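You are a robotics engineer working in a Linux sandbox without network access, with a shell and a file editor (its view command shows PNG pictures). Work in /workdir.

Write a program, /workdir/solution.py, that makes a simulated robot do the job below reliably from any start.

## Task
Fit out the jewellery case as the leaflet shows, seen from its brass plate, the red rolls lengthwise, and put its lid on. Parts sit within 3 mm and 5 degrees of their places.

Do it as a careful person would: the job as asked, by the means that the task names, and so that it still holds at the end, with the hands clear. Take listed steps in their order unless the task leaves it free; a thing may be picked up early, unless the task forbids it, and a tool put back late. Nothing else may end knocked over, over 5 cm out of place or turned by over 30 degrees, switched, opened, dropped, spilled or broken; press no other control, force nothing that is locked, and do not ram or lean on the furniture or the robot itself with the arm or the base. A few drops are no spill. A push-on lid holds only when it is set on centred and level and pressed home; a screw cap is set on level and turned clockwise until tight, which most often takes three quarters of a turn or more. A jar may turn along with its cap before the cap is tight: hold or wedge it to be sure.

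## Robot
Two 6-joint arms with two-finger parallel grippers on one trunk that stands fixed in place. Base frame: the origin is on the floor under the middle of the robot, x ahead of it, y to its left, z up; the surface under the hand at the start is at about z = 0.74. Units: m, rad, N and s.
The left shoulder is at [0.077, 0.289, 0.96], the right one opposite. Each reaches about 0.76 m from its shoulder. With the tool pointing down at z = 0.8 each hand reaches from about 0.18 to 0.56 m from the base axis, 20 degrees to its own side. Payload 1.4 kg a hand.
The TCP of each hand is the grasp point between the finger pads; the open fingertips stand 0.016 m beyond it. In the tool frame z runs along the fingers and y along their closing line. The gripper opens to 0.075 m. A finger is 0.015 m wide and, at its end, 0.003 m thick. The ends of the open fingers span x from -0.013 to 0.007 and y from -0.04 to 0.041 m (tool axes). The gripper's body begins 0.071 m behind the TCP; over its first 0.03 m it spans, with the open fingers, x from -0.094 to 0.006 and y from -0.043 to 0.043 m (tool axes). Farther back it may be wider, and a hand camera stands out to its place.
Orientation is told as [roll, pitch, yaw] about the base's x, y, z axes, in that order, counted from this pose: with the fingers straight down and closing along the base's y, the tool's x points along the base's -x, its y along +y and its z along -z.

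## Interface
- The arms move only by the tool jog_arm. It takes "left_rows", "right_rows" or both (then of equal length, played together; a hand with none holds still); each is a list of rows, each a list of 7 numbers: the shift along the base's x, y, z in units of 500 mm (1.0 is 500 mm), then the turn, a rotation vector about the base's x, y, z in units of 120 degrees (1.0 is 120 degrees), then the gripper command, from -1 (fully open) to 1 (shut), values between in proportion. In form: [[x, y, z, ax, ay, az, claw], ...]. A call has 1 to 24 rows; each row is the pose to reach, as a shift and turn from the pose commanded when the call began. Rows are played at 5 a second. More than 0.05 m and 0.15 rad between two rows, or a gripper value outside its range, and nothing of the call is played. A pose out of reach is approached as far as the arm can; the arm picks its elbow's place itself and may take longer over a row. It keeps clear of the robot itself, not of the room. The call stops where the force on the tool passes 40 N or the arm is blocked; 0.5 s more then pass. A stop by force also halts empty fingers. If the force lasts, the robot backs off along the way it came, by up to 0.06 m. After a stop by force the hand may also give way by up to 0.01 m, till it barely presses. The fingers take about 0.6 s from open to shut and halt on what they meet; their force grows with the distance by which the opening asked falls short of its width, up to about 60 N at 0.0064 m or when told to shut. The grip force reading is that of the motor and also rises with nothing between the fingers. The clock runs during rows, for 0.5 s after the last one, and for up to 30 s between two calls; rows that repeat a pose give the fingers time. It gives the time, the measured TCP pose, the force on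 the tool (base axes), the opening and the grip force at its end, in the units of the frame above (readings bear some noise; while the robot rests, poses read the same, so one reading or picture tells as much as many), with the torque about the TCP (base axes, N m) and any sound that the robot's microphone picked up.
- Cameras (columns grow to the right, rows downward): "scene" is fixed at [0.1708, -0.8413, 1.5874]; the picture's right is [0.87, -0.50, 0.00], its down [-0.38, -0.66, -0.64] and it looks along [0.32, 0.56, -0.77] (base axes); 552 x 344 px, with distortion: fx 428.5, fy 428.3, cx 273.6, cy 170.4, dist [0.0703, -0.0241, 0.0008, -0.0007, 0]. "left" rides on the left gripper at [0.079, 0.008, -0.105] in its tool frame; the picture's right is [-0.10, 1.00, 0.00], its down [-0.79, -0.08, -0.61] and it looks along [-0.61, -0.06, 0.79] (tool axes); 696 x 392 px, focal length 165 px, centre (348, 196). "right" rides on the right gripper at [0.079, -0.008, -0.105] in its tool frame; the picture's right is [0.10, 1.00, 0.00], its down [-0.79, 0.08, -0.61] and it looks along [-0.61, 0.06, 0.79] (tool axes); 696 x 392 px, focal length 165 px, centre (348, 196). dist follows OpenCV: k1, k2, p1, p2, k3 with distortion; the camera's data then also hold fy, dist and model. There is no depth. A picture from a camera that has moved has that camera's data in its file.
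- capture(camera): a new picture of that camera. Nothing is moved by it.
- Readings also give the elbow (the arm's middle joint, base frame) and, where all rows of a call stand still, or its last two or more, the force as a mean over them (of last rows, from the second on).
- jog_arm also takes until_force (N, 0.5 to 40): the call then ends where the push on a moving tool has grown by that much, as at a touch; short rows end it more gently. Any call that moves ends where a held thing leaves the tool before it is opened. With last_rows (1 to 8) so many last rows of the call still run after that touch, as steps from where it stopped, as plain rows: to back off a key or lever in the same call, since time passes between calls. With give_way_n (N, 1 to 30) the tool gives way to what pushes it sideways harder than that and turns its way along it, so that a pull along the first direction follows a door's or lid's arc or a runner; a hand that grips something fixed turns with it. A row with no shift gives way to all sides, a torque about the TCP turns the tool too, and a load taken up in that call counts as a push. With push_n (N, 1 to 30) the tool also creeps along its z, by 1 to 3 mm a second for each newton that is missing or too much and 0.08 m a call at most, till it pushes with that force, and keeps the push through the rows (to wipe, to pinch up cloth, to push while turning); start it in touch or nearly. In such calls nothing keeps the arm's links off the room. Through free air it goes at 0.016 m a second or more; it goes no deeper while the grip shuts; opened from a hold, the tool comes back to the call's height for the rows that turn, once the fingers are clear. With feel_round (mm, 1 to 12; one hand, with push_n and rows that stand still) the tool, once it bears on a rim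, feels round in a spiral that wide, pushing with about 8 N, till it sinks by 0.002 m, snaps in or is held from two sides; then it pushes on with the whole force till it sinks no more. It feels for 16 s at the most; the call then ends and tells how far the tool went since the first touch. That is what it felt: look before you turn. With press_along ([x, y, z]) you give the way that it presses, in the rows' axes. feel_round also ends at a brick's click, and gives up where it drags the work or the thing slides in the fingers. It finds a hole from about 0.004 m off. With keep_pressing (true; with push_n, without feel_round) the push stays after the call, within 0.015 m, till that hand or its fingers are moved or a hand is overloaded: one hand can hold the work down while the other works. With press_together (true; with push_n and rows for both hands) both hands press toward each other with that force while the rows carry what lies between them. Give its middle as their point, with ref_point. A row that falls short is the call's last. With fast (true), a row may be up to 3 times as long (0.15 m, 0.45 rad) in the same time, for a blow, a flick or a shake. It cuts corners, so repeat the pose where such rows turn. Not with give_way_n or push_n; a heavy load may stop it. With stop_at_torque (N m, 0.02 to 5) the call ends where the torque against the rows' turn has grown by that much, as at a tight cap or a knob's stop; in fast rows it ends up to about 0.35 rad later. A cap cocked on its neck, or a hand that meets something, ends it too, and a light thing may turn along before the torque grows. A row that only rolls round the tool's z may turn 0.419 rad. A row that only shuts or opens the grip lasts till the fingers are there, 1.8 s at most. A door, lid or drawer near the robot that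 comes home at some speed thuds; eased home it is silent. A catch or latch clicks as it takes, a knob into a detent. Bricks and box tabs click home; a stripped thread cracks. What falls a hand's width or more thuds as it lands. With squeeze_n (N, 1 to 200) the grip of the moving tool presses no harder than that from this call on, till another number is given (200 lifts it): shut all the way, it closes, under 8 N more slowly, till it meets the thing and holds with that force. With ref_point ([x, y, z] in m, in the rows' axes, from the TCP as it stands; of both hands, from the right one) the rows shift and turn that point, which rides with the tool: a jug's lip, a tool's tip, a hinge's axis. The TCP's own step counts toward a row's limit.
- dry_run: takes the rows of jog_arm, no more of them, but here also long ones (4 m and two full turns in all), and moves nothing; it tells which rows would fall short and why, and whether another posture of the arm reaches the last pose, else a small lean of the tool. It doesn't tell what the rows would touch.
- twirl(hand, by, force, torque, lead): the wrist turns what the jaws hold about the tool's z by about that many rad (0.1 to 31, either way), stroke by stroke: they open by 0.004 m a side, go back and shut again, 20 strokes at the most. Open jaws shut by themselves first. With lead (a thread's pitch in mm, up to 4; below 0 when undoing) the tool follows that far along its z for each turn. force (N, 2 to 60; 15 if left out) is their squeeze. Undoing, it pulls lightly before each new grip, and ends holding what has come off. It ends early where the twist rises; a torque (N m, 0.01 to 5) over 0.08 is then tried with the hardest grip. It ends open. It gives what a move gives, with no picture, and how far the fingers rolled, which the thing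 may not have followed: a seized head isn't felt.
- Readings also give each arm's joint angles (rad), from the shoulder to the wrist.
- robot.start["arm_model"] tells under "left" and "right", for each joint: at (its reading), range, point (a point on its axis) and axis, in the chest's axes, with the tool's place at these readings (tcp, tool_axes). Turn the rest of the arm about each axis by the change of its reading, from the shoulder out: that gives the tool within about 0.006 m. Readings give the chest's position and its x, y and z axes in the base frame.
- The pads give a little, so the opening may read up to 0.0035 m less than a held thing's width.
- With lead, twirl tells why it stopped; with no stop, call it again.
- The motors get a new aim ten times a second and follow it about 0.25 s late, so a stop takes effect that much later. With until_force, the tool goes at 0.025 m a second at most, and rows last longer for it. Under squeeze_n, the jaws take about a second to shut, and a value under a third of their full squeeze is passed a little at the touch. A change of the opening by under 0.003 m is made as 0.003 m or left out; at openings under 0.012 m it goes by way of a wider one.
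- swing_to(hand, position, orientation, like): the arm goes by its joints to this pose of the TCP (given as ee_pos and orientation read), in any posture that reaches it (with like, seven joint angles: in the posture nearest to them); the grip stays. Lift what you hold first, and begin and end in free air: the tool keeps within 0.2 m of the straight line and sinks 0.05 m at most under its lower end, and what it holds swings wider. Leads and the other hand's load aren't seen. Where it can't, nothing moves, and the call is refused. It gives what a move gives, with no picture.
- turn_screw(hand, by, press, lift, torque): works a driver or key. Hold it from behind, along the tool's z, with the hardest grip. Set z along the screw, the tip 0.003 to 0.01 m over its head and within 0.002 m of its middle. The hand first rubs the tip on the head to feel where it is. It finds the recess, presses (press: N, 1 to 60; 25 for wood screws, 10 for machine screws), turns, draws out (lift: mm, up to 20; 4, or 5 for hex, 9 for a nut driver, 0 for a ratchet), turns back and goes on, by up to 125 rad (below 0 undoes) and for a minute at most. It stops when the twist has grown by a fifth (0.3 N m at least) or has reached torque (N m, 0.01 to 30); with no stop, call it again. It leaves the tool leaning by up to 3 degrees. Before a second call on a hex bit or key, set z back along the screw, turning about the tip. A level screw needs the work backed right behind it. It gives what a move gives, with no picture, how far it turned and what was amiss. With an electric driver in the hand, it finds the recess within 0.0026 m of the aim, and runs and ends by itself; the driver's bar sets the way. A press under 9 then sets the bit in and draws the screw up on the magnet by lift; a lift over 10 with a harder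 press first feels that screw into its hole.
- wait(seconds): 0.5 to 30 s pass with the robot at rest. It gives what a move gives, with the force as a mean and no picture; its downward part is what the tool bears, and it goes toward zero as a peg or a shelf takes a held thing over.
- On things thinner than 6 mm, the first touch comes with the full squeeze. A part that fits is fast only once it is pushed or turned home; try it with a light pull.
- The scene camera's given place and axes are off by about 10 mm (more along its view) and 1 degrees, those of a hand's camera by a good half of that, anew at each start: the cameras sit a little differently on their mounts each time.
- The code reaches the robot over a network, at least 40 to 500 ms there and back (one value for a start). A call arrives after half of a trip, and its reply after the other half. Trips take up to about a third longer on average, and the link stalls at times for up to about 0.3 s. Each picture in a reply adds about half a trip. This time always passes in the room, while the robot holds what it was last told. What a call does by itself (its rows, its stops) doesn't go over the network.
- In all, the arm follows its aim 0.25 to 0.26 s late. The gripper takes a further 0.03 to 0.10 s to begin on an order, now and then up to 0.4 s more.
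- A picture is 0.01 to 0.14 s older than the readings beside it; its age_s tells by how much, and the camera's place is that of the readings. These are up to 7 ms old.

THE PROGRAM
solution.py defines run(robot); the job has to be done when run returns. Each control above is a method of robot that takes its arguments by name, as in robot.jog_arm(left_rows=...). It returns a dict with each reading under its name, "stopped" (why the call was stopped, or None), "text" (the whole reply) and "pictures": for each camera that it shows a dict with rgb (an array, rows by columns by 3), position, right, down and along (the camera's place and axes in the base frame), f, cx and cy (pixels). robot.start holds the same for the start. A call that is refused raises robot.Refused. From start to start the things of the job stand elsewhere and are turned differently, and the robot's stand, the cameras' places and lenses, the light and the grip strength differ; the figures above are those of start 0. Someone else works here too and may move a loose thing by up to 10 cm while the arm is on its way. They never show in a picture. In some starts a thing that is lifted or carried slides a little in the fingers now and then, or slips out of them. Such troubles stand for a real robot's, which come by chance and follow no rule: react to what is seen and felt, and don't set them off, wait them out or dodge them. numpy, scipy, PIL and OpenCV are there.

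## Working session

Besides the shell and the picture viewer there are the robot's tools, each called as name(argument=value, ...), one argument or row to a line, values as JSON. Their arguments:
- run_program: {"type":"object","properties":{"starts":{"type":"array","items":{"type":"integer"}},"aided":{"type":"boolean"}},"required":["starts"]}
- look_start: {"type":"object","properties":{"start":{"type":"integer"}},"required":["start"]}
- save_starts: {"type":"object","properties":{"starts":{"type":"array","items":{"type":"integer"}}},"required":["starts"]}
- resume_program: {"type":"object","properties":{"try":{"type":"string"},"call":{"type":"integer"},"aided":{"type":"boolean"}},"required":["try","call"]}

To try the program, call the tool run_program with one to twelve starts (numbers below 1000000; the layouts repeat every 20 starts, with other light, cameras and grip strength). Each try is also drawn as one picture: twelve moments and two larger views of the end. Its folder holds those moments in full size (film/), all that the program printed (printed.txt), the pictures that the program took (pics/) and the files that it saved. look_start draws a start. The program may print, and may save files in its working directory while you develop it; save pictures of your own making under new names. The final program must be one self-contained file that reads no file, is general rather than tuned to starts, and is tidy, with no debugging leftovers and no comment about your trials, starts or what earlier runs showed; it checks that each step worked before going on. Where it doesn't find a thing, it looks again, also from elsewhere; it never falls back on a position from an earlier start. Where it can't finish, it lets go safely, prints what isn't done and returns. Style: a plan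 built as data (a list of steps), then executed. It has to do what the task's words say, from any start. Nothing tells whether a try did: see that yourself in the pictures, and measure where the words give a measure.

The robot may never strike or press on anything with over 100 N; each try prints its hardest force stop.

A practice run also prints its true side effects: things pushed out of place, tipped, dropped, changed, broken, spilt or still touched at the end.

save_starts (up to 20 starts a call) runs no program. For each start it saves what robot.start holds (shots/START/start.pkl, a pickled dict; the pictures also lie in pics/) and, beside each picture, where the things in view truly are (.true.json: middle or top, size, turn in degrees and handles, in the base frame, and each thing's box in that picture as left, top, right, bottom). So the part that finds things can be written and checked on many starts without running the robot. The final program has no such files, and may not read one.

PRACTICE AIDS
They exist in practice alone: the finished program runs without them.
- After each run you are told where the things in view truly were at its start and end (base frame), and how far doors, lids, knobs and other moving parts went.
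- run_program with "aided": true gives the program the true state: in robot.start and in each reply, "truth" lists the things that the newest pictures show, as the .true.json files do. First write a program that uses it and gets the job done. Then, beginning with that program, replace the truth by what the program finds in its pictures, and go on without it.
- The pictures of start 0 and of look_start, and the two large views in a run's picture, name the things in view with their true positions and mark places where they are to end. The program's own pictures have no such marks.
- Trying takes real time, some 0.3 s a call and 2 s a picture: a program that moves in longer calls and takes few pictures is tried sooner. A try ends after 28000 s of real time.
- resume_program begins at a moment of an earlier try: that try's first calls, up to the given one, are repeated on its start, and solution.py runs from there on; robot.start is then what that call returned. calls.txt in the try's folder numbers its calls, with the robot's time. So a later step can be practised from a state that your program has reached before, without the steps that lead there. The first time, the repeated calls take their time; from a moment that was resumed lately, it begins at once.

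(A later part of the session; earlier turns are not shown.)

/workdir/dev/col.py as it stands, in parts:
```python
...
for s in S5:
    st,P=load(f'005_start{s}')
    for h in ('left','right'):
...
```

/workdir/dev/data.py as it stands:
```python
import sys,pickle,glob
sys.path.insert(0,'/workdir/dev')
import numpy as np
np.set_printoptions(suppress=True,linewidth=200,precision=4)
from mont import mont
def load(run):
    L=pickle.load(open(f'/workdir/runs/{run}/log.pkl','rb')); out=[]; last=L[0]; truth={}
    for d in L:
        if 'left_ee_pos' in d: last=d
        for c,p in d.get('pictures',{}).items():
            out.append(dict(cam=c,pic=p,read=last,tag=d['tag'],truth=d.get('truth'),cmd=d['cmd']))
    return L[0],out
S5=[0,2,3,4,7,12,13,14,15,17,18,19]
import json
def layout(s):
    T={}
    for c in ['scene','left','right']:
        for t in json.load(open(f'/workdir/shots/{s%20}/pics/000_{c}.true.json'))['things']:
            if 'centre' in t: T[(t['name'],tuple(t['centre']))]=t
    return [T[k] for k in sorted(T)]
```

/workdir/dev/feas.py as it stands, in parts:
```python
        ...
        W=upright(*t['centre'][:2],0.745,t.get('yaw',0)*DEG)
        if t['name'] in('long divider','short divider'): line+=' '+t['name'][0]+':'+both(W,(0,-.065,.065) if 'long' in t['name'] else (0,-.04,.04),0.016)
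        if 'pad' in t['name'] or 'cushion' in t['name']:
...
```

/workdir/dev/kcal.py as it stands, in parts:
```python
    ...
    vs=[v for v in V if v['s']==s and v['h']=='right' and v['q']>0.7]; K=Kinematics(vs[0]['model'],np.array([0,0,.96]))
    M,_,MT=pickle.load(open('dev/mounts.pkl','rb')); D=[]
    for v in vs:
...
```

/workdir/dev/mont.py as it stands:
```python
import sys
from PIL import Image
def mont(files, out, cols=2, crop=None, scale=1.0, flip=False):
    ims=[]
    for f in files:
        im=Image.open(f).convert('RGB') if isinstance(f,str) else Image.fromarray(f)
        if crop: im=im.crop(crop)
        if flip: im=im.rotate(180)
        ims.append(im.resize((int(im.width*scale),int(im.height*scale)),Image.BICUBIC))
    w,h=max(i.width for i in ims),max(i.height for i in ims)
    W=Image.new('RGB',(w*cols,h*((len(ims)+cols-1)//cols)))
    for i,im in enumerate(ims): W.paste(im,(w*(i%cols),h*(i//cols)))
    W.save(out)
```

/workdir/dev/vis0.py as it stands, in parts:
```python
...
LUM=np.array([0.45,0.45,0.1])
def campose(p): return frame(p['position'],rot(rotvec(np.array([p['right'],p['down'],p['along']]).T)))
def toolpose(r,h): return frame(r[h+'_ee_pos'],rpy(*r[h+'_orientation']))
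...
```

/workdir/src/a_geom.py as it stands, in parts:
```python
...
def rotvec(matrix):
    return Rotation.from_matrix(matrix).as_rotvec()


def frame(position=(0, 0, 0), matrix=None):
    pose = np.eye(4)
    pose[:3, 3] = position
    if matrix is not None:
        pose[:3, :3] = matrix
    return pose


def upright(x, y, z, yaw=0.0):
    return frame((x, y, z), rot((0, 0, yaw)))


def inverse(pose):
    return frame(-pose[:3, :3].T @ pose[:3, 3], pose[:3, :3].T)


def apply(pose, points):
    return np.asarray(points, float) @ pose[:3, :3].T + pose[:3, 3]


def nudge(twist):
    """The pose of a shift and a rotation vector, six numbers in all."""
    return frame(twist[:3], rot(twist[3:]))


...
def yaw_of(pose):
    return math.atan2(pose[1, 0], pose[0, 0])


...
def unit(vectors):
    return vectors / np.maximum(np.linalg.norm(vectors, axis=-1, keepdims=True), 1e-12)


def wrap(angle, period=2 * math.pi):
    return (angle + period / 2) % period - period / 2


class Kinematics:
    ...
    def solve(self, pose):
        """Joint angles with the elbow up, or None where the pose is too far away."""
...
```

View /workdir/v/a.png

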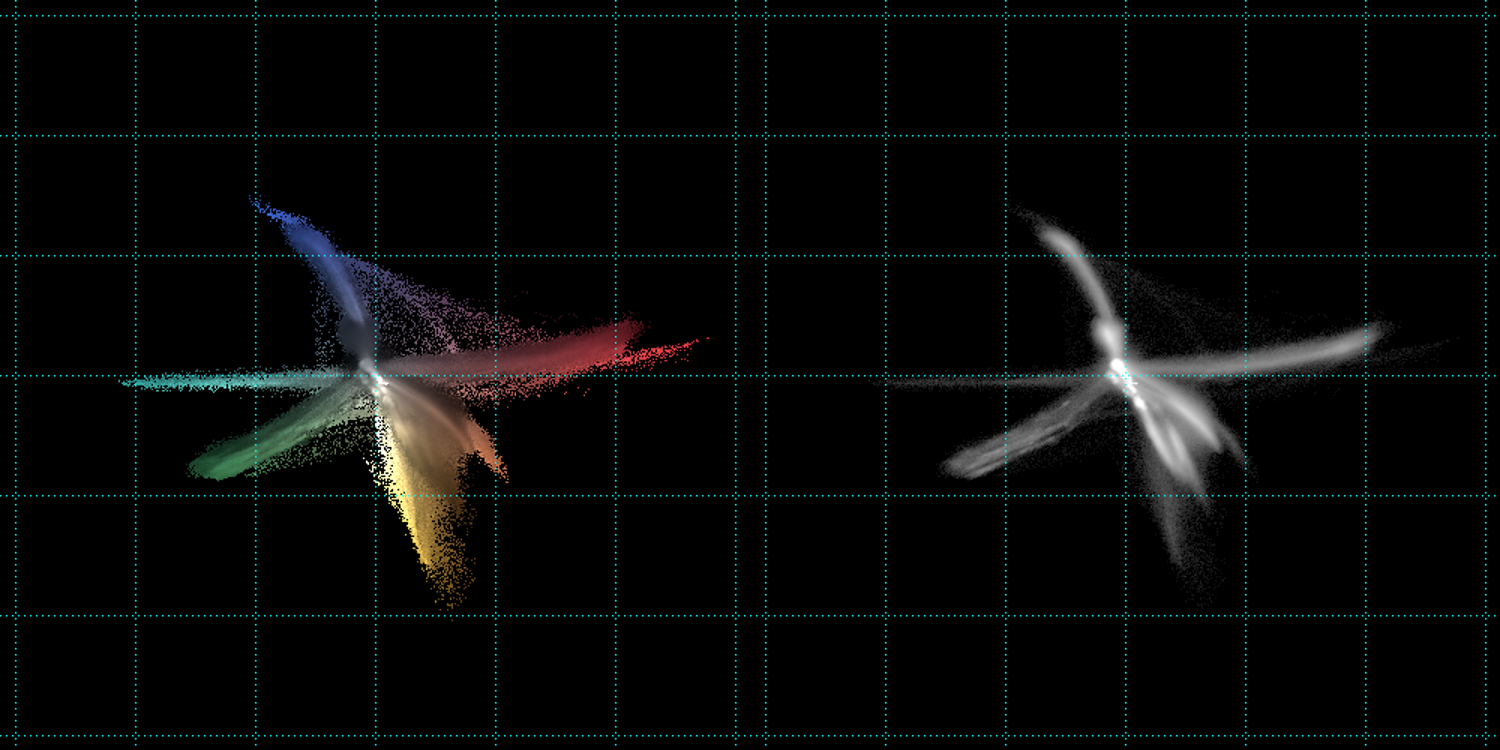

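```bash
cd /workdir; cat > src/b_shapes.py <<'E'


# ---------------------------------------------------------------- what the things look like

# hue (degrees), its half width and the least saturation, in the plane of log(R/G) and log(B/G)
HUES = {"red": (7, 17, 0.25), "green": (-150, 17, 0.2), "blue": (113, 18, 0.32),
        "walnut": (-31, 15, 0.14), "beech": (-60, 14, 0.1), "brass": (-70, 16, 0.3)}
# weights of R, G and B whose sum steps up where a thing of that colour begins
TINTS = {"red": (1.0, -1.2, 0.2), "green": (-0.9, 1.2, -0.3), "blue": (-0.3, -0.7, 0.9),
         "walnut": (1.5, -1.0, -0.5), "light": (0.45, 0.45, 0.1), "dark": (-0.45, -0.45, -0.1),
         "lining": (0.0, 0.2, 0.8)}

RIM = 30.4 * MM           # top of the case's liner, and of the dividers in it
FLOOR = 6.3 * MM
LEDGE = 21.4 * MM         # top of the walnut wall, where the lid rests
PITCH = 29.64 * MM        # half the distance between two cells
LINER = np.array([86.6, 57.0]) * MM    # half the room inside the liner


@dataclass(eq=False)
class Shape:
    """A rigid thing, about the middle of its underside, with x along its length."""

    name: str
    size: np.ndarray
    period: float                  # the least turn after which it looks the same
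    colour: str
    paint: list                    # (colour, x, y, half length, half width) in mm, seen from above
    level: float                   # the height at which that pattern shows
    boxes: np.ndarray              # its solid parts, each by two corners
    edges: np.ndarray              # rows of point, direction, way inward and tint
    lumps: list = field(default_factory=list)    # convex clouds of points whose outline shows


def line(a, b, inward, tint, count, trim=1.5):
    """Rows for points along an edge from a to b, given in mm."""
    a, b = np.array(a, float), np.array(b, float)
    length = np.linalg.norm(b - a)
    along = np.linspace(trim, length - trim, count) if count > 1 else np.array([length / 2])
    points = (a + np.outer(along / length, b - a)) * MM
    return np.hstack([points, np.tile([*(b - a) / length, *inward, *TINTS[tint]], (count, 1))])


def face(x0, x1, y0, y1, z, tint, counts, sides="snwe", inward=1):
    """The chosen edges of a level rectangle; inward is -1 for a hole."""
    ends = {"s": ((x0, y0, z), (x1, y0, z), (0, inward, 0), tint, counts[0]),
            "n": ((x0, y1, z), (x1, y1, z), (0, -inward, 0), tint, counts[0]),
            "w": ((x0, y0, z), (x0, y1, z), (inward, 0, 0), tint, counts[1]),
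            "e": ((x1, y0, z), (x1, y1, z), (-inward, 0, 0), tint, counts[1])}
    return np.vstack([line(*ends[side]) for side in sides])


def corners(low, high):
    return np.array(list(itertools.product(*zip(low, high))), float)


def rounded_box(low, high, radius):
    """Points on the corners of a box with rounded edges, given in mm."""
    octant = unit(np.array([(i, j, 4.0 - i - j) for i in range(5) for j in range(5 - i)]))
    centres = corners(np.add(low, radius), np.subtract(high, radius))
    signs = corners((-1, -1, -1), (1, 1, 1))
    return np.vstack([centre + radius * sign * octant for centre, sign in zip(centres, signs)]) * MM


def case_shape():
    rim, floor, ledge, pitch, (inner_x, inner_y) = RIM / MM, FLOOR / MM, LEDGE / MM, PITCH / MM, LINER / MM
    outer_x, outer_y, liner, slot = 99.0, 69.3, 3.6, 3.2
    edges = [face(-outer_x, outer_x, -outer_y, outer_y, ledge, "walnut", (25, 18)),
             face(-outer_x, outer_x, -outer_y, outer_y, 0, "dark", (12, 8)),
             face(-inner_x, inner_x, -inner_y, inner_y, floor, "lining", (20, 14))]
    boxes = []
    for side in (-1, 1):
        y0, y1 = sorted((side * inner_y, side * (inner_y + liner)))
        for x0, x1, sides in ((-inner_x, -pitch - slot, "sne"), (slot - pitch, pitch - slot, "snwe"),
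                              (pitch + slot, inner_x, "snw")):
            edges.append(face(x0, x1, y0, y1, rim, "light", (10, 2), sides))
            boxes.append(((x0, y0, 0), (x1, y1, rim)))
        x0, x1 = sorted((side * inner_x, side * (inner_x + liner)))
        for y0, y1, sides in ((-inner_y, -slot, "nwe"), (slot, inner_y, "swe")):
            edges.append(face(x0, x1, y0, y1, rim, "light", (2, 10), sides))
            boxes.append(((x0, y0, 0), (x1, y1, rim)))
        y0, y1 = sorted((side * (inner_y + liner), side * outer_y))
        x0, x1 = sorted((side * (inner_x + liner), side * outer_x))
        boxes += [((-outer_x, y0, 0), (outer_x, y1, ledge)), ((x0, -outer_y, 0), (x1, outer_y, ledge))]
    paint = [("walnut", 0, 0, 102, 72), ("beech", 0, 0, 90, 60)]
    return Shape("case", np.array([198, 138.6, rim]) * MM, math.pi, "walnut", paint, 20 * MM,
                 np.array(boxes) * MM, np.vstack(edges))


def lid_shape(top=22.0, window_x=83.0, window_y=53.0, bar=8.0, outer_y=69.3):
    edges = [face(-99, 99, -outer_y, outer_y, top, "walnut", (30, 20)),
             face(-99, 99, -outer_y, outer_y, 0, "dark", (14, 10)),
             face(-window_x, window_x, bar, window_y, top, "walnut", (20, 7), inward=-1),
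             face(-window_x, window_x, -window_y, -bar, top, "walnut", (20, 7), inward=-1)]
    boxes = [((-99, -outer_y, 0), (99, outer_y, top)), ((-11, -11, top), (11, 11, 49))]
    paint = [("walnut", 0, 0, 102, 72), (None, 0, 0, 80, 50), ("walnut", 0, 0, 90, 9)]
    return Shape("lid", np.array([198, 138.6, 48]) * MM, math.pi, "walnut", paint, 18 * MM,
                 np.array(boxes) * MM, np.vstack(edges))


def divider_shape(name, length, notches):
    cuts = [-length / 2, *(x + side * 3.2 for x in notches for side in (-1, 1)), length / 2]
    edges = [face(x0, x1, -2.5, 2.5, 24, "light", (int((x1 - x0) / 4), 3)) for x0, x1 in zip(cuts[::2], cuts[1::2])]
    box = np.array([(-length / 2, -2.5, 0), (length / 2, 2.5, 24)]) * MM
    return Shape(name, np.array([length, 5, 24]) * MM, math.pi, "beech", [("beech", 0, 0, length / 2, 7)],
                 12 * MM, box[None], np.vstack(edges))


def rack_shape(dividers):
    """The rack with its dividers, the first of them in the slot at -y."""
    edges, boxes, paint = [], [np.array([(-50, -52, 0), (50, 52, 6)]) * MM], [("beech", 0, 0, 56, 50)]
    for y, divider in zip((-40, 0, 40), dividers):
        shift = np.array([0, y, 5]) * MM
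        edges.append(np.hstack([divider.edges[:, :3] + shift, divider.edges[:, 3:]]))
        boxes.append(divider.boxes[0] + shift)
        paint.append(("beech", 0, y, divider.size[0] / 2 / MM, 7))
    return Shape("rack", np.array([100, 104, 12]) * MM, 2 * math.pi, "beech", paint, 17 * MM,
                 np.array(boxes), np.vstack(edges))


def pad_shape(name, colour, period, lumps):
    return Shape(name, np.array([53, 53, 34]) * MM, period, colour, [(colour, 0, 0, 29, 29)], 19 * MM,
                 np.array([((-26.5, -26.5, 0), (26.5, 26.5, 34))]) * MM, np.zeros((0, 12)),
                 [rounded_box(*lump) for lump in lumps])


CASE = case_shape()
LID = lid_shape()
LONG = divider_shape("long divider", 179, (-PITCH / MM, PITCH / MM))
SHORT = divider_shape("short divider", 120, ())
RACK = rack_shape((SHORT, SHORT, LONG))
GREEN = pad_shape("green cushion", "green", math.pi / 2, [((-26.5, -26.5, 0), (26.5, 26.5, 34), 4)])
BLUE = pad_shape("blue pad", "blue", math.pi / 2, [((-26.5, -26.5, 0), (26.5, 26.5, 34), 2)])
RED = pad_shape("red pad", "red", math.pi, [((-26.5, -26.5, 0), (26.5, 26.5, 26), 2)]
                + [((-26.5, y - 8.5, 14), (26.5, y + 8.5, 34), 6) for y in (-17.8, 0, 17.8)])
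E
cat > src/c_vision.py <<'E'


# ---------------------------------------------------------------- seeing

SAMPLES = np.random.default_rng(0).normal(size=(1500, 6))
SAMPLES[0] = 0


def sample(image, pixels, how=cv2.INTER_CUBIC):
    pixels = pixels.astype(np.float32)
    return cv2.remap(image, pixels[..., 0], pixels[..., 1], how, borderMode=cv2.BORDER_REPLICATE)


def hidden(eye, points, boxes, margin):
    """Which of the points have one of the boxes, grown by the margin, between them and the eye."""
    way = eye - points
    way = np.where(abs(way) < 1e-9, 1e-9, way)[:, None]
    low = (boxes[None, :, 0] - margin - points[:, None]) / way
    high = (boxes[None, :, 1] + margin - points[:, None]) / way
    enter, leave = np.minimum(low, high).max(2), np.maximum(low, high).min(2)
    return ((enter < leave) & (leave > 0) & (enter < 1)).any(1)


@dataclass
class Sighting:
    pose: np.ndarray
    share: float     # of the edge points in sight, those that the picture bears out
    count: int       # their number


class View:
    """One picture of a hand's camera, with the camera's pose and what the hand covers."""

    def __init__(self, image, focal, centre, camera):
        self.image, self.focal, self.centre, self.camera = image, focal, np.array(centre), camera
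        self.covered = np.zeros(image.shape[:2], np.uint8)
        logs = np.log(cv2.GaussianBlur(image, (0, 0), 0.8) + 8)
        red, blue = logs[..., 0] - logs[..., 1], logs[..., 2] - logs[..., 1]
        self.hue, self.saturation = np.degrees(np.arctan2(blue, red)), np.hypot(red, blue)

    def project(self, points):
        return points[..., :2] / np.maximum(points[..., 2:], 0.005) * self.focal + self.centre

    def pixels(self, points):
        return self.project(apply(inverse(self.camera), points))

    def cover(self, points):
        hull = cv2.convexHull(np.round(self.pixels(points)).astype(np.int32))
        cv2.fillConvexPoly(self.covered, hull, 1)
        cv2.polylines(self.covered, [hull], True, 1, 6)

    def shows(self, pixels):
        size = np.array(self.covered.shape[::-1])
        index = np.clip(np.round(pixels), 0, size - 1).astype(int)
        return ((pixels > 3) & (pixels < size - 4)).all(-1) & (self.covered[index[..., 1], index[..., 0]] == 0)

    def colour(self, name):
        """For each pixel, from 0 to 1, how well it has that colour."""
        hue, width, least = HUES[name]
        return (np.clip((width - abs(wrap(self.hue - hue, 360))) / 8 + 0.5, 0, 1)
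                * np.clip((self.saturation / least - 1) / 0.6 + 0.5, 0, 1)).astype(np.float32)

    def outline(self, shape, local):
        """Edge rows along the outline of the shape's lumps, at a pose in the camera's frame."""
        rings = []
        for lump in shape.lumps:
            pixels = self.project(apply(local, lump))
            order = cv2.convexHull(pixels.astype(np.float32), returnPoints=False)[:, 0]
            order = np.append(order, order[0])
            rings.append((lump[order], pixels[order]))
        rows = [np.zeros((0, 12))]
        for ring, pixels in rings:
            run = np.append(0, np.cumsum(np.linalg.norm(np.diff(pixels, axis=0), axis=1)))
            at = np.interp(np.linspace(0, run[-1], 90, endpoint=False), run, np.arange(len(run)))
            index = np.minimum(at.astype(int), len(ring) - 2)
            step = ring[index + 1] - ring[index]
            points = ring[index] + (at - index)[:, None] * step
            spots = self.project(apply(local, points))
            free = np.ones(len(points), bool)
            for _, other in rings:
                if other is not pixels:
                    normals = unit(np.diff(other, axis=0)) @ [[0, 1], [-1, 0]]
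                    free &= ((spots[:, None] - other[:-1]) * normals).sum(2).min(1) < 0.02
            tint = np.tile(TINTS[shape.colour], (len(points), 1))
            rows.append(np.hstack([points, unit(step), unit(ring.mean(0) - points), tint])[free])
        return np.vstack(rows)

    def edges(self, shape, pose, others):
        """The shape's edges in sight: points in the camera's frame, pixels, inward normals, tints."""
        local = inverse(self.camera) @ pose
        rows = shape.edges[~hidden(inverse(local)[:3, 3], shape.edges[:, :3], shape.boxes, -0.2 * MM)]
        rows = np.vstack([rows, self.outline(shape, local)])
        for other_pose, boxes in others:
            into = inverse(other_pose)
            rows = rows[~hidden(apply(into, self.camera[:3, 3]), apply(into @ pose, rows[:, :3]), boxes, 0.4 * MM)]
        points = apply(local, rows[:, :3])
        keep = self.shows(self.project(points)) & (points[:, 2] > 0.02)
        rows, points = rows[keep], points[keep]
        pixels = self.project(points)
        along, inward = (self.project(points + rows[:, k:k + 3] @ local[:3, :3].T * 1e-4) - pixels for k in (3, 6))
        normals = unit(along) @ [[0, 1], [-1, 0]]
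        return points, pixels, normals * np.sign((normals * inward).sum(1))[:, None], rows[:, 9:]

    def slopes(self, pixels, normals, tints, reach):
        """How steeply each edge's tint rises, every half pixel along its normal."""
        steps = np.arange(-2 * reach - 1.5, 2 * reach + 2) / 2
        spots = pixels[:, None] + steps[:, None] * normals[:, None]
        aside = (normals @ [[0, 1], [-1, 0]])[:, None]
        values = (sum(sample(self.image, spots + k * aside) for k in (-1, 0, 1)) * tints[:, None]).sum(2) / 3
        return (values[:, 3:] - values[:, :-3]) / 1.5

    def leverage(self, points, normals, about):
        """Pixels along each normal for each shift and turn in the frame about."""
        local = inverse(self.camera) @ about
        slant = -(normals * points[:, :2]).sum(1, keepdims=True) / points[:, 2:]
        pull = np.hstack([normals, slant]) * self.focal / points[:, 2:]
        return np.hstack([pull @ local[:3, :3], np.cross(points - local[:3, 3], pull) @ local[:3, :3]])

    def fit(self, shape, guess, spread, others=(), about=None):
        """Lay the shape's edges on the picture's; spread is the doubt about the guess, in the frame about."""
        about = guess if about is None else about
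        rest, spread = inverse(about) @ guess, np.asarray(spread, float)
        twist, bloom, good = np.zeros(6), 0.0, np.zeros(0, bool)
        for scale in (1.0, 0.5, 0.25, 0.12, 0, 0, 0, 0):
            moved = about @ nudge(twist)
            points, pixels, normals, tints = self.edges(shape, moved @ rest, others)
            if len(points) < 8:
                return Sighting(guess, 0.0, 0)
            lever = self.leverage(points, normals, moved)
            if scale:
                twist = twist + self.vote(pixels, normals, tints, lever, twist / spread, spread, scale)
                continue
            offsets, found = self.nearest_steps(pixels, normals, tints)
            design = np.hstack([lever, np.ones((len(lever), 1))])
            stiff = np.append(0.5 / spread, 3.0) ** 2
            change = np.append(np.zeros(6), bloom)
            for width in (1.2, 0.7, 0.5):
                weights = found / (1 + ((design @ change - offsets) / width) ** 2)
                change = np.linalg.solve(design.T * weights @ design + np.diag(stiff),
                                         design.T * weights @ offsets - stiff * np.append(twist, 0.1))
            good = found & (abs(design @ change - offsets) < 0.7)
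            twist, bloom = twist + change[:6], change[6]
        return Sighting(about @ nudge(twist) @ rest, float(good.mean()), int(good.sum()))

    def vote(self, pixels, normals, tints, lever, so_far, spread, scale):
        """Of many trial moves, the one that brings most edges onto a rise of their tint."""
        shifts = (SAMPLES * spread * scale) @ lever.T
        typical = float(np.median(shifts.std(0)))
        if typical < 0.5:
            return np.zeros(6)
        reach = int(min(3 * typical + 3, 60))
        slopes = np.maximum(self.slopes(pixels, normals, tints, reach) - 1.5, 0)
        proof = ndimage.maximum_filter1d(slopes / (slopes + 8), 2 * int(typical / 4) + 1, axis=1)
        proof = ndimage.gaussian_filter1d(proof, 0.5 + typical / 4, axis=1)
        proof[:, [0, -1]] = 0
        index = np.clip(np.round(2 * (shifts + reach)).astype(int), 0, 4 * reach)
        scores = proof[np.arange(len(pixels)), index].mean(1) - 0.003 * ((so_far + SAMPLES * scale) ** 2).sum(1)
        return SAMPLES[scores.argmax()] * spread * scale

    def nearest_steps(self, pixels, normals, tints, reach=3):
        """How far along its normal each edge really lies, and whether it shows at all."""
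        slopes = self.slopes(pixels, normals, tints, reach)
        before, here, after = slopes[:, :-2], slopes[:, 1:-1], slopes[:, 2:]
        steps = np.arange(1 - 2 * reach, 2 * reach) / 2
        peaks = ((here >= before) & (here > after) & (here > 3)) * np.sqrt(abs(here)) * np.exp(-steps ** 2 / 8)
        pick = np.arange(len(pixels)), peaks.argmax(1)
        curve = np.minimum(before[pick] - 2 * here[pick] + after[pick], -1e-6)
        found = peaks[pick] > 0
        return np.where(found, steps[pick[1]] + 0.25 * (before[pick] - after[pick]) / curve, 0), found

    def candidates(self, shape, low, high, count):
        """The likeliest upright poses of the shape in a rectangle of the table, by its colours."""
        cell, reach = 4 * MM, np.hypot(*shape.size[:2]) / 2 + 0.03
        xs, ys = (np.arange(a - reach, b + reach, cell) for a, b in zip(low, high))
        ground = np.stack([*np.meshgrid(xs, ys, indexing="ij"), np.full((len(xs), len(ys)), TABLE_Z + shape.level)], -1)
        pixels = self.pixels(ground)
        shown = self.shows(pixels)
        names = {patch[0] for patch in shape.paint} - {None}
        maps = {name: (sample(self.colour(name), pixels, cv2.INTER_LINEAR) - 0.3) * shown for name in names}
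        ticks = np.arange(-int(reach / cell), int(reach / cell) + 1) * cell / MM
        grid = np.stack(np.meshgrid(ticks, ticks, indexing="ij"), -1)
        yaws = np.arange(0, shape.period - 0.01, 10 * DEG)
        scores = []
        for yaw in yaws:
            local = grid @ rot((0, 0, yaw))[:2, :2]
            marks = {name: np.zeros(grid.shape[:2], bool) for name in names}
            near = np.zeros(grid.shape[:2], bool)
            for colour, x, y, half_x, half_y in shape.paint:
                out = (abs(local - (x, y)) - (half_x, half_y)).max(-1)
                near |= out < 24
                for name in names:
                    marks[name][out < 0] = name == colour
            total = 0
            for name, mark in marks.items():
                around = near & ~ndimage.binary_dilation(mark, iterations=2)
                kernel = mark / mark.sum() - around / around.sum()
                total = total + cv2.filter2D(maps[name], -1, kernel.astype(np.float32), borderType=cv2.BORDER_CONSTANT)
            scores.append(total / len(names))
        best, turn = np.max(scores, 0), np.argmax(scores, 0)
        best[((ground[..., :2] < low) | (ground[..., :2] > high)).any(-1)] = 0
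        found = []
        while len(found) < count and best.max() > 0.25:
            spot = np.unravel_index(best.argmax(), best.shape)
            found.append((float(best[spot]), upright(*ground[spot][:2], TABLE_Z, yaws[turn[spot]])))
            best[np.linalg.norm(ground - ground[spot], axis=-1) < 0.055] = 0
        return found
E
cat > dev/lib.py <<'E'
import sys,glob,pickle,time,os
sys.path.insert(0,'/workdir/dev'); os.chdir('/workdir')
from data import *
from base import rpy
for _f in sorted(glob.glob('/workdir/src/*.py')): exec(compile(open(_f).read(),_f,'exec'))
def campose(p): return frame(p['position'],rot(rotvec(np.array([p['right'],p['down'],p['along']]).T)))
def draw(img,pts,box=None,S=5,W=520,H=380,cols=((0,255,0),(255,255,0),(0,255,255),(255,0,255))*5,text=None):
    if box is None:
        a=np.vstack(pts) if sum(map(len,pts)) else np.array([[0,0],[696,392]]); lo=np.clip(a.min(0)-12,0,(680,380)).astype(int); hi=np.clip(a.max(0)+12,10,(696,392)).astype(int); box=(*lo,*hi)
        S=min(W/(hi[0]-lo[0]),H/(hi[1]-lo[1]))
    im=cv2.resize(np.clip(img,0,255).astype(np.uint8)[box[1]:box[3],box[0]:box[2]],None,fx=S,fy=S,interpolation=cv2.INTER_CUBIC)
    for P,c in zip(pts,cols):
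        for u in P: cv2.circle(im,tuple(np.round(((u-box[:2]+0.5)*S-0.5)*16).astype(int).tolist()),14,c,-1,cv2.LINE_AA,4)
    if text: cv2.putText(im,text,(3,14),0,0.5,(255,255,255),1,cv2.LINE_AA)
    return im
def oldviews(s,tags):
    M,_,MT=pickle.load(open('dev/mounts.pkl','rb')); st,P=load(f'005_start{s}'); G={}
    for p in P:
        h=p['cam']
        if h=='scene': continue
        if h not in G:
            a=p['pic']['rgb'][:200].reshape(-1,3).astype(float); l=a.mean(1); k=(l>np.percentile(l,70))&(a.max(1)<250); G[h]=np.median(a[k]/l[k,None],0)
        if p['tag'] not in tags: continue
        tool=campose(p['pic'])@inverse(M[h]); v=View((p['pic']['rgb']/G[h]).astype(np.float32),165.4,(347.5,195.5),tool@MT[s,h]); w=0.075
        for sg in (-1,1):
            for part in ([(7,0,16),(7,2.5,16),(-6,0,16),(7,7.5,-13),(7,0,-13),(-27,0,-13)],[(7,7.5,-13),(7,0,-13),(-27,0,-13),(7,26,-56),(7,0,-56),(-70,0,-56)]):
                Q=np.array(part)*MM; Q[:,1]=sg*(Q[:,1]+w/2); v.cover(apply(tool,Q))
        v.cover(apply(tool,corners((-0.09,-0.066,-0.09),(0.009,0.066,-0.055))))
        v.h=h; v.tag=p['tag']; v.truth=p['truth']; v.tool=tool; v.s=s; v.st=st; v.mount=MT[s,h]
        yield v
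NAMES={'blue stud pad':BLUE,'divider rack':RACK,'glazed case lid':LID,'green brooch cushion':GREEN,'red ring pad':RED,'walnut jewellery case':CASE,'long divider':LONG,'short divider':SHORT}
def tpose(t): return upright(*t['centre'][:2],t['foot_top_z'][0],t['yaw']*DEG)
E
cat > dev/t1.py <<'E'
from lib import *
for s in S5:
    L=layout(s)
    for v in oldviews(s,('survey',)):
        out=[]; t0=time.time()
        for sh in (CASE,LID,RACK,RED,GREEN,BLUE):
            for sc,T in v.candidates(sh,(0.2,-0.75),(0.78,0.38),3):
                d,t=min(((np.linalg.norm(tpose(t)[:2,3]-T[:2,3]),i) for i,t in enumerate(L) if NAMES.get(t['name']) is sh))
                f=max((v.fit(sh,T@upright(0,0,0,y),[.008,.008,.012,.05,.05,.1]) for y in ((0,math.pi/2) if sh is RED else (0,))),key=lambda f:f.share)
                out.append(f"{sh.name[:3]}{'' if d<0.07 else '!'} {sc:.2f}/{f.share:.2f}/{wrap(yaw_of(f.pose)-L[t]['yaw']*DEG,sh.period)/DEG:.0f}")
        print(s,v.h[0],f'{time.time()-t0:.1f}',*out)
E
python dev/t1.py
```

```text
0 r 1.0 cas 0.53/0.95/-0 cas! 0.33/0.33/26 cas! 0.32/0.70/87 lid! 0.55/0.72/5 lid 0.50/0.94/0 lid 0.41/0.45/4 rac 0.75/1.00/0 rac! 0.68/0.41/-128 rac! 0.48/0.55/-128 red 0.86/0.93/1 red 0.77/0.44/14 gre 0.89/0.83/-1 blu 0.85/0.97/0 blu 0.74/0.99/-0
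0 r 1.0 cas 0.60/0.98/0 cas! 0.31/0.20/24 cas! 0.29/0.53/0 lid 0.65/0.95/0 lid! 0.44/0.53/0 lid 0.37/0.62/1 rac 0.92/0.97/0 rac! 0.70/0.41/52 rac! 0.68/0.38/52 red 0.84/0.98/-89 red 0.77/0.71/22 gre 0.80/0.62/-31 blu 0.81/0.99/-0 blu 0.70/0.99/1
0 l 0.8 cas 0.51/0.51/87 cas! 0.40/0.44/82 cas 0.32/0.99/-1 lid! 0.36/0.72/-23 lid 0.34/0.93/-1 lid 0.34/0.49/-1 rac 0.60/1.00/-1 rac! 0.56/0.53/-132 rac! 0.54/0.37/-130 red 0.90/0.83/-3 red 0.67/0.94/-3 gre 0.91/0.88/-1 blu 0.85/0.99/-1 blu 0.73/0.99/-1
2 r 0.9 cas 0.53/0.92/4 cas! 0.34/0.41/28 cas 0.30/0.36/-87 lid 0.58/0.93/5 lid 0.37/0.49/5 lid! 0.33/0.68/7 rac 0.80/1.00/4 rac! 0.58/0.39/-94 rac! 0.53/0.29/87 red 0.81/0.96/4 red 0.78/0.90/7 gre 0.89/0.76/6 blu 0.85/0.94/3 blu 0.73/0.99/5
2 r 1.0 cas 0.60/0.96/4 cas! 0.32/0.41/10 cas! 0.28/0.32/13 lid 0.71/0.90/5 lid 0.45/0.52/6 lid 0.39/0.57/6 rac 0.83/0.89/7 rac! 0.59/0.45/-95 rac! 0.58/0.41/87 red 0.92/0.90/3 red! 0.84/0.65/-47 gre 0.81/0.82/6 blu 0.84/0.97/4 blu! 0.71/0.76/-10
2 l 1.0 cas 0.57/0.97/-2 cas! 0.33/0.37/21 cas 0.31/0.52/-1 lid 0.57/0.95/-2 lid! 0.30/0.51/-1 lid 0.29/0.50/-1 rac 0.73/1.00/-2 rac! 0.60/0.44/77 rac! 0.50/0.38/80 red 0.97/0.94/-2 red 0.93/0.94/-3 gre 0.90/0.94/-3 blu 0.71/1.00/-2 blu 0.70/0.99/-2
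3 r 1.0 cas 0.61/0.97/1 cas! 0.39/0.56/-1 cas 0.32/0.41/0 lid 0.70/0.98/1 lid 0.47/0.54/1 lid! 0.41/0.68/1 rac! 0.69/0.41/-85 rac! 0.68/0.38/97 rac 0.64/0.96/3 red 0.97/0.96/1 red 0.68/0.89/-1 gre 0.89/0.97/2 blu 0.84/1.00/0 blu 0.79/1.00/1
3 r 1.0 cas 0.63/0.96/1 cas! 0.36/0.52/-0 cas 0.32/0.52/1 lid 0.60/0.99/0 lid 0.40/0.50/0 lid 0.33/0.55/1 rac 0.86/0.75/3 rac! 0.66/0.53/-85 rac! 0.66/0.40/95 red 0.93/1.00/0 red 0.84/0.41/67 gre 0.62/0.76/3 blu 0.82/0.96/2 blu 0.76/1.00/1
3 l 0.9 cas 0.68/0.97/-2 cas! 0.44/0.51/-3 cas 0.40/0.42/-3 lid 0.79/0.86/-2 lid! 0.43/0.52/-1 lid 0.40/0.74/3 rac 0.93/0.93/1 rac! 0.73/0.39/-87 rac! 0.72/0.43/93 red 0.91/0.92/-1 red 0.88/0.99/0 gre 0.80/0.99/-1 blu 0.70/0.56/-7 blu 0.67/1.00/-2
4 r 0.8 cas 0.57/0.99/-3 cas! 0.42/0.44/17 cas 0.31/0.37/-3 lid 0.66/0.87/-3 lid! 0.46/0.50/-3 lid 0.43/0.50/-3 rac! 0.72/0.37/41 rac! 0.59/0.44/-140 rac! 0.38/0.36/-50 red 0.84/0.98/86 red 0.57/0.98/-4 gre 0.93/0.80/-3 blu 0.77/0.99/-3 blu 0.74/0.98/-4
4 r 0.9 cas 0.65/0.76/-5 cas! 0.37/0.43/18 cas 0.30/0.48/-3 lid 0.72/0.97/-3 lid! 0.44/0.57/-3 lid 0.39/0.53/-3 rac! 0.78/0.61/-2 rac! 0.73/0.35/41 rac! 0.70/0.44/-136 red 0.85/0.85/-3 red 0.85/0.88/87 gre 0.88/0.37/9 blu 0.77/0.99/-3 blu! 0.58/0.75/-3
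4 l 1.0 cas 0.63/0.71/1 cas! 0.34/0.39/0 cas 0.30/0.40/4 lid! 0.62/0.91/1 lid! 0.45/0.44/3 lid! 0.29/0.57/-21 rac 0.91/0.82/1 rac! 0.72/0.31/47 rac! 0.71/0.39/-137 red 0.90/0.97/-2 red 0.89/0.85/1 gre 0.87/0.99/0 blu 0.83/0.99/-2 blu 0.79/1.00/-0
7 r 0.9 cas 0.60/0.90/4 cas! 0.40/0.53/-87 cas! 0.33/0.47/-52 lid 0.73/0.94/5 lid 0.46/0.54/4 lid! 0.44/0.64/6 rac 0.84/0.99/5 rac! 0.70/0.43/-27 rac! 0.63/0.48/150 red 0.97/0.97/5 red 0.30/1.00/-84 gre 0.92/0.73/7 blu 0.82/0.91/5 blu 0.81/0.88/5
7 r 0.9 cas 0.61/0.97/4 cas! 0.37/0.46/-54 cas! 0.29/0.59/-86 lid 0.50/0.99/4 lid 0.31/0.47/5 lid! 0.30/0.48/6 rac 0.87/0.95/5 rac! 0.66/0.44/-27 rac! 0.65/0.49/151 red 0.89/0.89/-84 red 0.83/0.65/59 gre 0.89/0.33/-41 blu 0.81/1.00/5
7 l 1.0 cas 0.56/0.99/2 cas! 0.41/0.59/-88 cas 0.31/0.49/-88 lid 0.56/0.95/2 lid! 0.40/0.50/2 lid 0.33/0.61/-1 rac 0.88/1.00/3 rac! 0.60/0.43/-29 rac! 0.55/0.54/152 red 0.93/0.96/0 red 0.81/0.97/4 red 0.38/0.82/-81 gre 0.91/0.98/2 blu 0.81/1.00/2 blu 0.80/1.00/2
12 r 0.9 cas 0.54/0.89/2 cas! 0.32/0.51/-3 cas 0.28/0.43/3 lid 0.59/0.93/2 lid 0.40/0.49/2 lid! 0.35/0.64/1 rac! 0.66/0.42/-2 rac! 0.61/0.40/88 rac 0.44/1.00/3 red 0.92/0.99/3 red 0.88/0.98/2 gre 0.89/0.82/3 blu 0.81/0.91/2 blu 0.78/1.00/1
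12 r 0.8 cas 0.61/0.88/3 cas! 0.35/0.33/-83 cas 0.33/0.39/3 lid 0.52/0.96/2 lid! 0.38/0.55/2 lid 0.29/0.54/1 rac 0.87/1.00/2 rac! 0.72/0.38/-179 rac! 0.57/0.42/-179 red 0.89/0.97/2 red 0.88/0.98/2 gre 0.83/0.58/30 blu 0.86/0.99/1 blu 0.79/0.99/3
12 l 0.9 cas 0.49/0.96/2 cas! 0.39/0.55/-5 cas 0.36/0.43/90 lid 0.71/0.94/1 lid 0.51/0.54/0 lid 0.42/0.59/1 rac! 0.59/0.40/-2 rac! 0.54/0.44/179 rac 0.50/1.00/2 red 0.93/0.91/1 red 0.81/0.97/1 gre 0.89/0.99/-0 blu 0.73/0.92/4 blu 0.70/0.98/3
13 r 0.8 cas 0.55/0.95/1 cas! 0.37/0.37/21 cas 0.33/0.43/1 lid 0.29/0.96/3 rac 0.70/0.28/-114 rac! 0.69/0.40/72 rac 0.49/0.28/-95 red 0.89/0.95/1 red 0.87/0.87/2 gre 0.88/0.91/3 blu 0.82/0.82/-1 blu 0.80/0.99/1
13 r 1.0 cas 0.66/0.98/2 cas! 0.36/0.33/20 cas 0.31/0.40/6 lid 0.47/0.98/2 lid! 0.33/0.67/36 lid 0.30/0.73/3 rac! 0.70/0.41/70 rac! 0.69/0.37/-108 rac 0.67/0.92/4 red 0.91/0.95/2 red 0.84/0.96/2 blu 0.79/1.00/2 blu 0.75/0.94/3
13 l 0.9 cas 0.43/0.96/-0 cas! 0.38/0.57/-34 cas! 0.29/0.43/1 lid 0.44/0.93/-0 lid! 0.40/0.48/-3 lid 0.28/0.96/0 rac 0.60/1.00/-0 rac! 0.52/0.52/-106 rac! 0.44/0.36/-110 red 0.97/0.97/0 red 0.91/0.97/-2 gre 0.88/0.97/-1 blu 0.88/1.00/-0 blu 0.72/1.00/-1 blu 0.26/1.00/-1
14 r 1.0 cas 0.63/0.86/2 cas! 0.39/0.51/-80 cas 0.33/0.36/1 lid 0.74/0.88/1 lid 0.44/0.50/1 lid 0.44/0.48/0 rac! 0.68/0.34/-116 rac! 0.68/0.35/-117 rac 0.65/0.99/2 red 0.92/0.82/0 red 0.71/0.95/1 gre 0.88/0.89/3 blu 0.76/0.91/1 blu 0.69/0.97/1
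14 r 0.8 cas 0.67/0.91/2 cas! 0.37/0.40/30 cas! 0.36/0.57/-81 lid 0.65/0.92/1 lid 0.40/0.57/1 lid 0.39/0.54/1 rac 0.80/0.97/2 rac! 0.66/0.36/63 rac! 0.63/0.38/-117 red 0.86/0.89/2 red 0.79/0.93/0 gre 0.59/0.57/-33 blu 0.72/1.00/1 blu 0.39/1.00/-0
14 l 0.9 cas 0.45/0.94/1 cas! 0.32/0.43/-88 cas 0.31/0.41/-89 lid 0.45/0.78/-0 lid! 0.45/0.47/-90 lid! 0.36/0.54/-3 rac 0.54/1.00/1 rac! 0.53/0.46/58 rac! 0.46/0.33/-120 red 0.95/0.95/-89 red 0.85/0.96/1 gre 0.90/0.99/1 blu 0.86/1.00/0 blu 0.75/1.00/3
15 r 1.0 cas 0.54/0.83/0 cas! 0.44/0.55/88 cas 0.31/0.48/90 lid 0.80/0.92/1 lid 0.49/0.52/1 lid 0.48/0.61/1 rac! 0.65/0.39/23 rac! 0.65/0.41/114 rac 0.41/1.00/0 red 0.92/0.97/-89 red 0.85/0.94/-0 gre 0.91/0.81/-0 blu 0.82/0.86/2 blu 0.80/0.97/1
15 r 0.9 cas 0.60/0.92/0 cas! 0.37/0.49/88 cas 0.29/0.37/2 lid 0.62/0.91/1 lid 0.43/0.49/1 lid 0.36/0.56/1 rac 0.78/0.78/1 rac! 0.71/0.36/24 rac! 0.62/0.24/-162 red 0.92/0.81/3 red 0.90/0.45/66 gre! 0.27/0.84/-22 blu 0.80/0.93/0 blu 0.71/0.93/1
15 l 1.0 cas 0.51/0.89/1 cas! 0.42/0.50/87 cas! 0.32/0.34/70 lid 0.82/0.96/1 lid 0.46/0.54/2 lid 0.45/0.54/2 rac 0.90/0.95/2 rac! 0.50/0.42/24 rac! 0.49/0.32/-154 red 0.89/0.99/1 red 0.84/0.96/1 gre 0.88/0.94/-0 blu 0.83/1.00/1 blu 0.76/0.84/3
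17 r 0.8 cas 0.51/0.97/1 cas! 0.33/0.41/-34 cas 0.27/0.51/1 lid 0.47/0.95/-0 lid 0.31/0.41/-1 rac 0.79/0.37/-87 rac! 0.60/0.42/-52 rac! 0.56/0.44/125 red 0.92/0.88/-87 red 0.90/0.95/1 blu 0.81/1.00/1 blu 0.78/0.99/1
17 r 0.9 cas 0.55/0.92/1 cas! 0.35/0.47/-32 cas! 0.30/0.64/31 lid 0.54/1.00/1 lid 0.34/0.85/3 lid 0.26/0.56/2 rac 0.87/0.86/6 rac! 0.62/0.55/-51 rac! 0.61/0.45/128 red 0.75/0.96/-89 red 0.71/0.75/9 gre 0.69/0.64/16 blu 0.81/0.97/1 blu 0.78/0.99/1
17 l 0.8 cas 0.61/0.95/-5 cas 0.33/0.51/-6 cas! 0.31/0.49/25 lid 0.62/0.86/-5 lid! 0.41/0.55/-5 lid 0.33/0.48/-6 rac 0.85/1.00/-5 rac! 0.62/0.46/118 rac! 0.62/0.33/-59 red 0.85/0.98/85 red 0.76/0.95/-7 gre 0.90/1.00/-7 blu 0.80/0.89/-5 blu 0.69/0.80/-7
18 r 1.0 cas 0.47/0.95/1 cas! 0.33/0.40/-44 cas 0.26/0.48/1 lid 0.68/0.92/1 lid 0.39/0.51/1 lid! 0.38/0.52/1 rac! 0.64/0.42/5 rac 0.50/1.00/0 rac! 0.44/0.17/71 red 0.92/0.85/-3 red 0.88/0.97/1 gre 0.92/0.98/1 blu 0.86/1.00/1 blu 0.81/0.94/1
18 r 1.0 cas 0.49/0.99/1 cas! 0.34/0.46/-43 cas! 0.32/0.37/86 lid 0.46/0.99/2 lid 0.26/0.35/1 rac 0.88/0.86/3 rac! 0.66/0.40/6 rac 0.43/0.69/1 red 0.93/0.89/3 red 0.75/0.96/-1 red 0.35/0.49/-5 gre 0.92/0.99/-0 blu 0.79/0.98/3 blu 0.67/0.98/1
18 l 0.9 cas 0.58/0.89/-2 cas! 0.34/0.44/-46 cas 0.25/0.50/-0 lid 0.65/0.66/-1 lid! 0.39/0.43/-2 lid! 0.33/0.44/-2 rac 0.71/0.98/-1 rac! 0.60/0.41/179 rac! 0.57/0.41/1 red 0.87/0.89/-4 red 0.81/0.94/87 gre 0.89/0.87/2 blu 0.73/0.81/2 blu 0.44/1.00/-2
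19 r 1.0 cas 0.61/0.95/5 cas! 0.47/0.55/38 cas 0.31/0.47/6 lid 0.83/0.96/5 lid 0.47/0.51/6 lid! 0.45/0.54/6 rac 0.85/1.00/6 rac! 0.69/0.44/-96 rac! 0.60/0.44/83 red 0.93/0.95/5 red 0.90/0.97/6 gre 0.92/0.90/4 blu 0.80/0.99/5 blu 0.77/0.96/6
19 r 1.0 cas 0.68/0.96/5 cas! 0.35/0.49/38 cas 0.35/0.50/4 lid 0.76/0.98/5 lid! 0.46/0.55/5 lid 0.43/0.61/4 rac! 0.86/1.00/6 rac! 0.69/0.40/83 rac! 0.69/0.59/-97 red 0.92/0.91/4 blu 0.81/0.99/5 blu 0.28/0.71/16
19 l 1.0 cas! 0.51/0.60/86 cas! 0.48/0.64/80 cas 0.38/0.94/-5 lid 0.34/0.41/77 rac 0.77/0.83/-4 rac! 0.54/0.42/73 rac! 0.53/0.59/162 red 0.83/0.93/-4 red 0.75/0.94/-6 red! 0.54/0.54/-5 gre 0.88/0.99/-4 blu 0.85/1.00/-5 blu 0.74/0.99/-6 blu! 0.30/0.99/-5
```

```bash
cd /workdir; cat > dev/t2.py <<'E'
from lib import *
D={n:[] for n in ('lid','red','green','blue')}
for s in S5:
    for v in oldviews(s,('pad','lid','case','rack')):
        c=v.camera[:2,3]
        for n,sh in zip(D,(LID,RED,GREEN,BLUE)):
            for sc,T in v.candidates(sh,c-0.2,c+0.2,1):
                if sc<0.45 or np.linalg.norm(T[:3,3]-v.camera[:3,3])>(0.32 if n=='lid' else 0.24): continue
                f=max((v.fit(sh,T@upright(0,0,0,y),[.008,.008,.012,.04,.04,.1]) for y in ((0,math.pi/2) if sh is RED else (0,))),key=lambda f:f.share)
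                if f.share>0.75 and v.shows(v.pixels(apply(f.pose,corners(*sh.boxes[0])))).mean()>0.8: D[n].append((v,f))
for n in D: D[n]=D[n][::max(1,len(D[n])//12)][:14]
print({n:np.round([f.share for v,f in D[n]],2) for n in D})
pickle.dump({n:[(v.image,v.camera,v.covered,f.pose) for v,f in D[n]] for n in D},open('dev/close.pkl','wb'))
mont([draw(v.image*1.3,[v.edges(sh,f.pose,())[1]],W=390,H=330) for n,sh in zip(D,(LID,RED,GREEN,BLUE)) for v,f in D[n][:4]],'v/a.png',cols=4)
E
python dev/t2.py
```

```text
{'lid': array([0.81, 0.77]), 'red': array([0.99, 0.97, 0.93, 0.99, 0.94, 0.83, 0.87, 0.77, 0.83, 0.86, 0.94, 0.97, 0.91, 0.88]), 'green': array([0.91, 0.99, 0.86, 0.97, 0.83, 0.88, 1.  , 0.92, 0.98, 0.86, 0.96, 0.86, 0.84, 0.87]), 'blue': array([1.  , 0.89, 0.91, 0.97, 0.93, 0.99, 0.86, 0.92, 0.93, 1.  ])}
```

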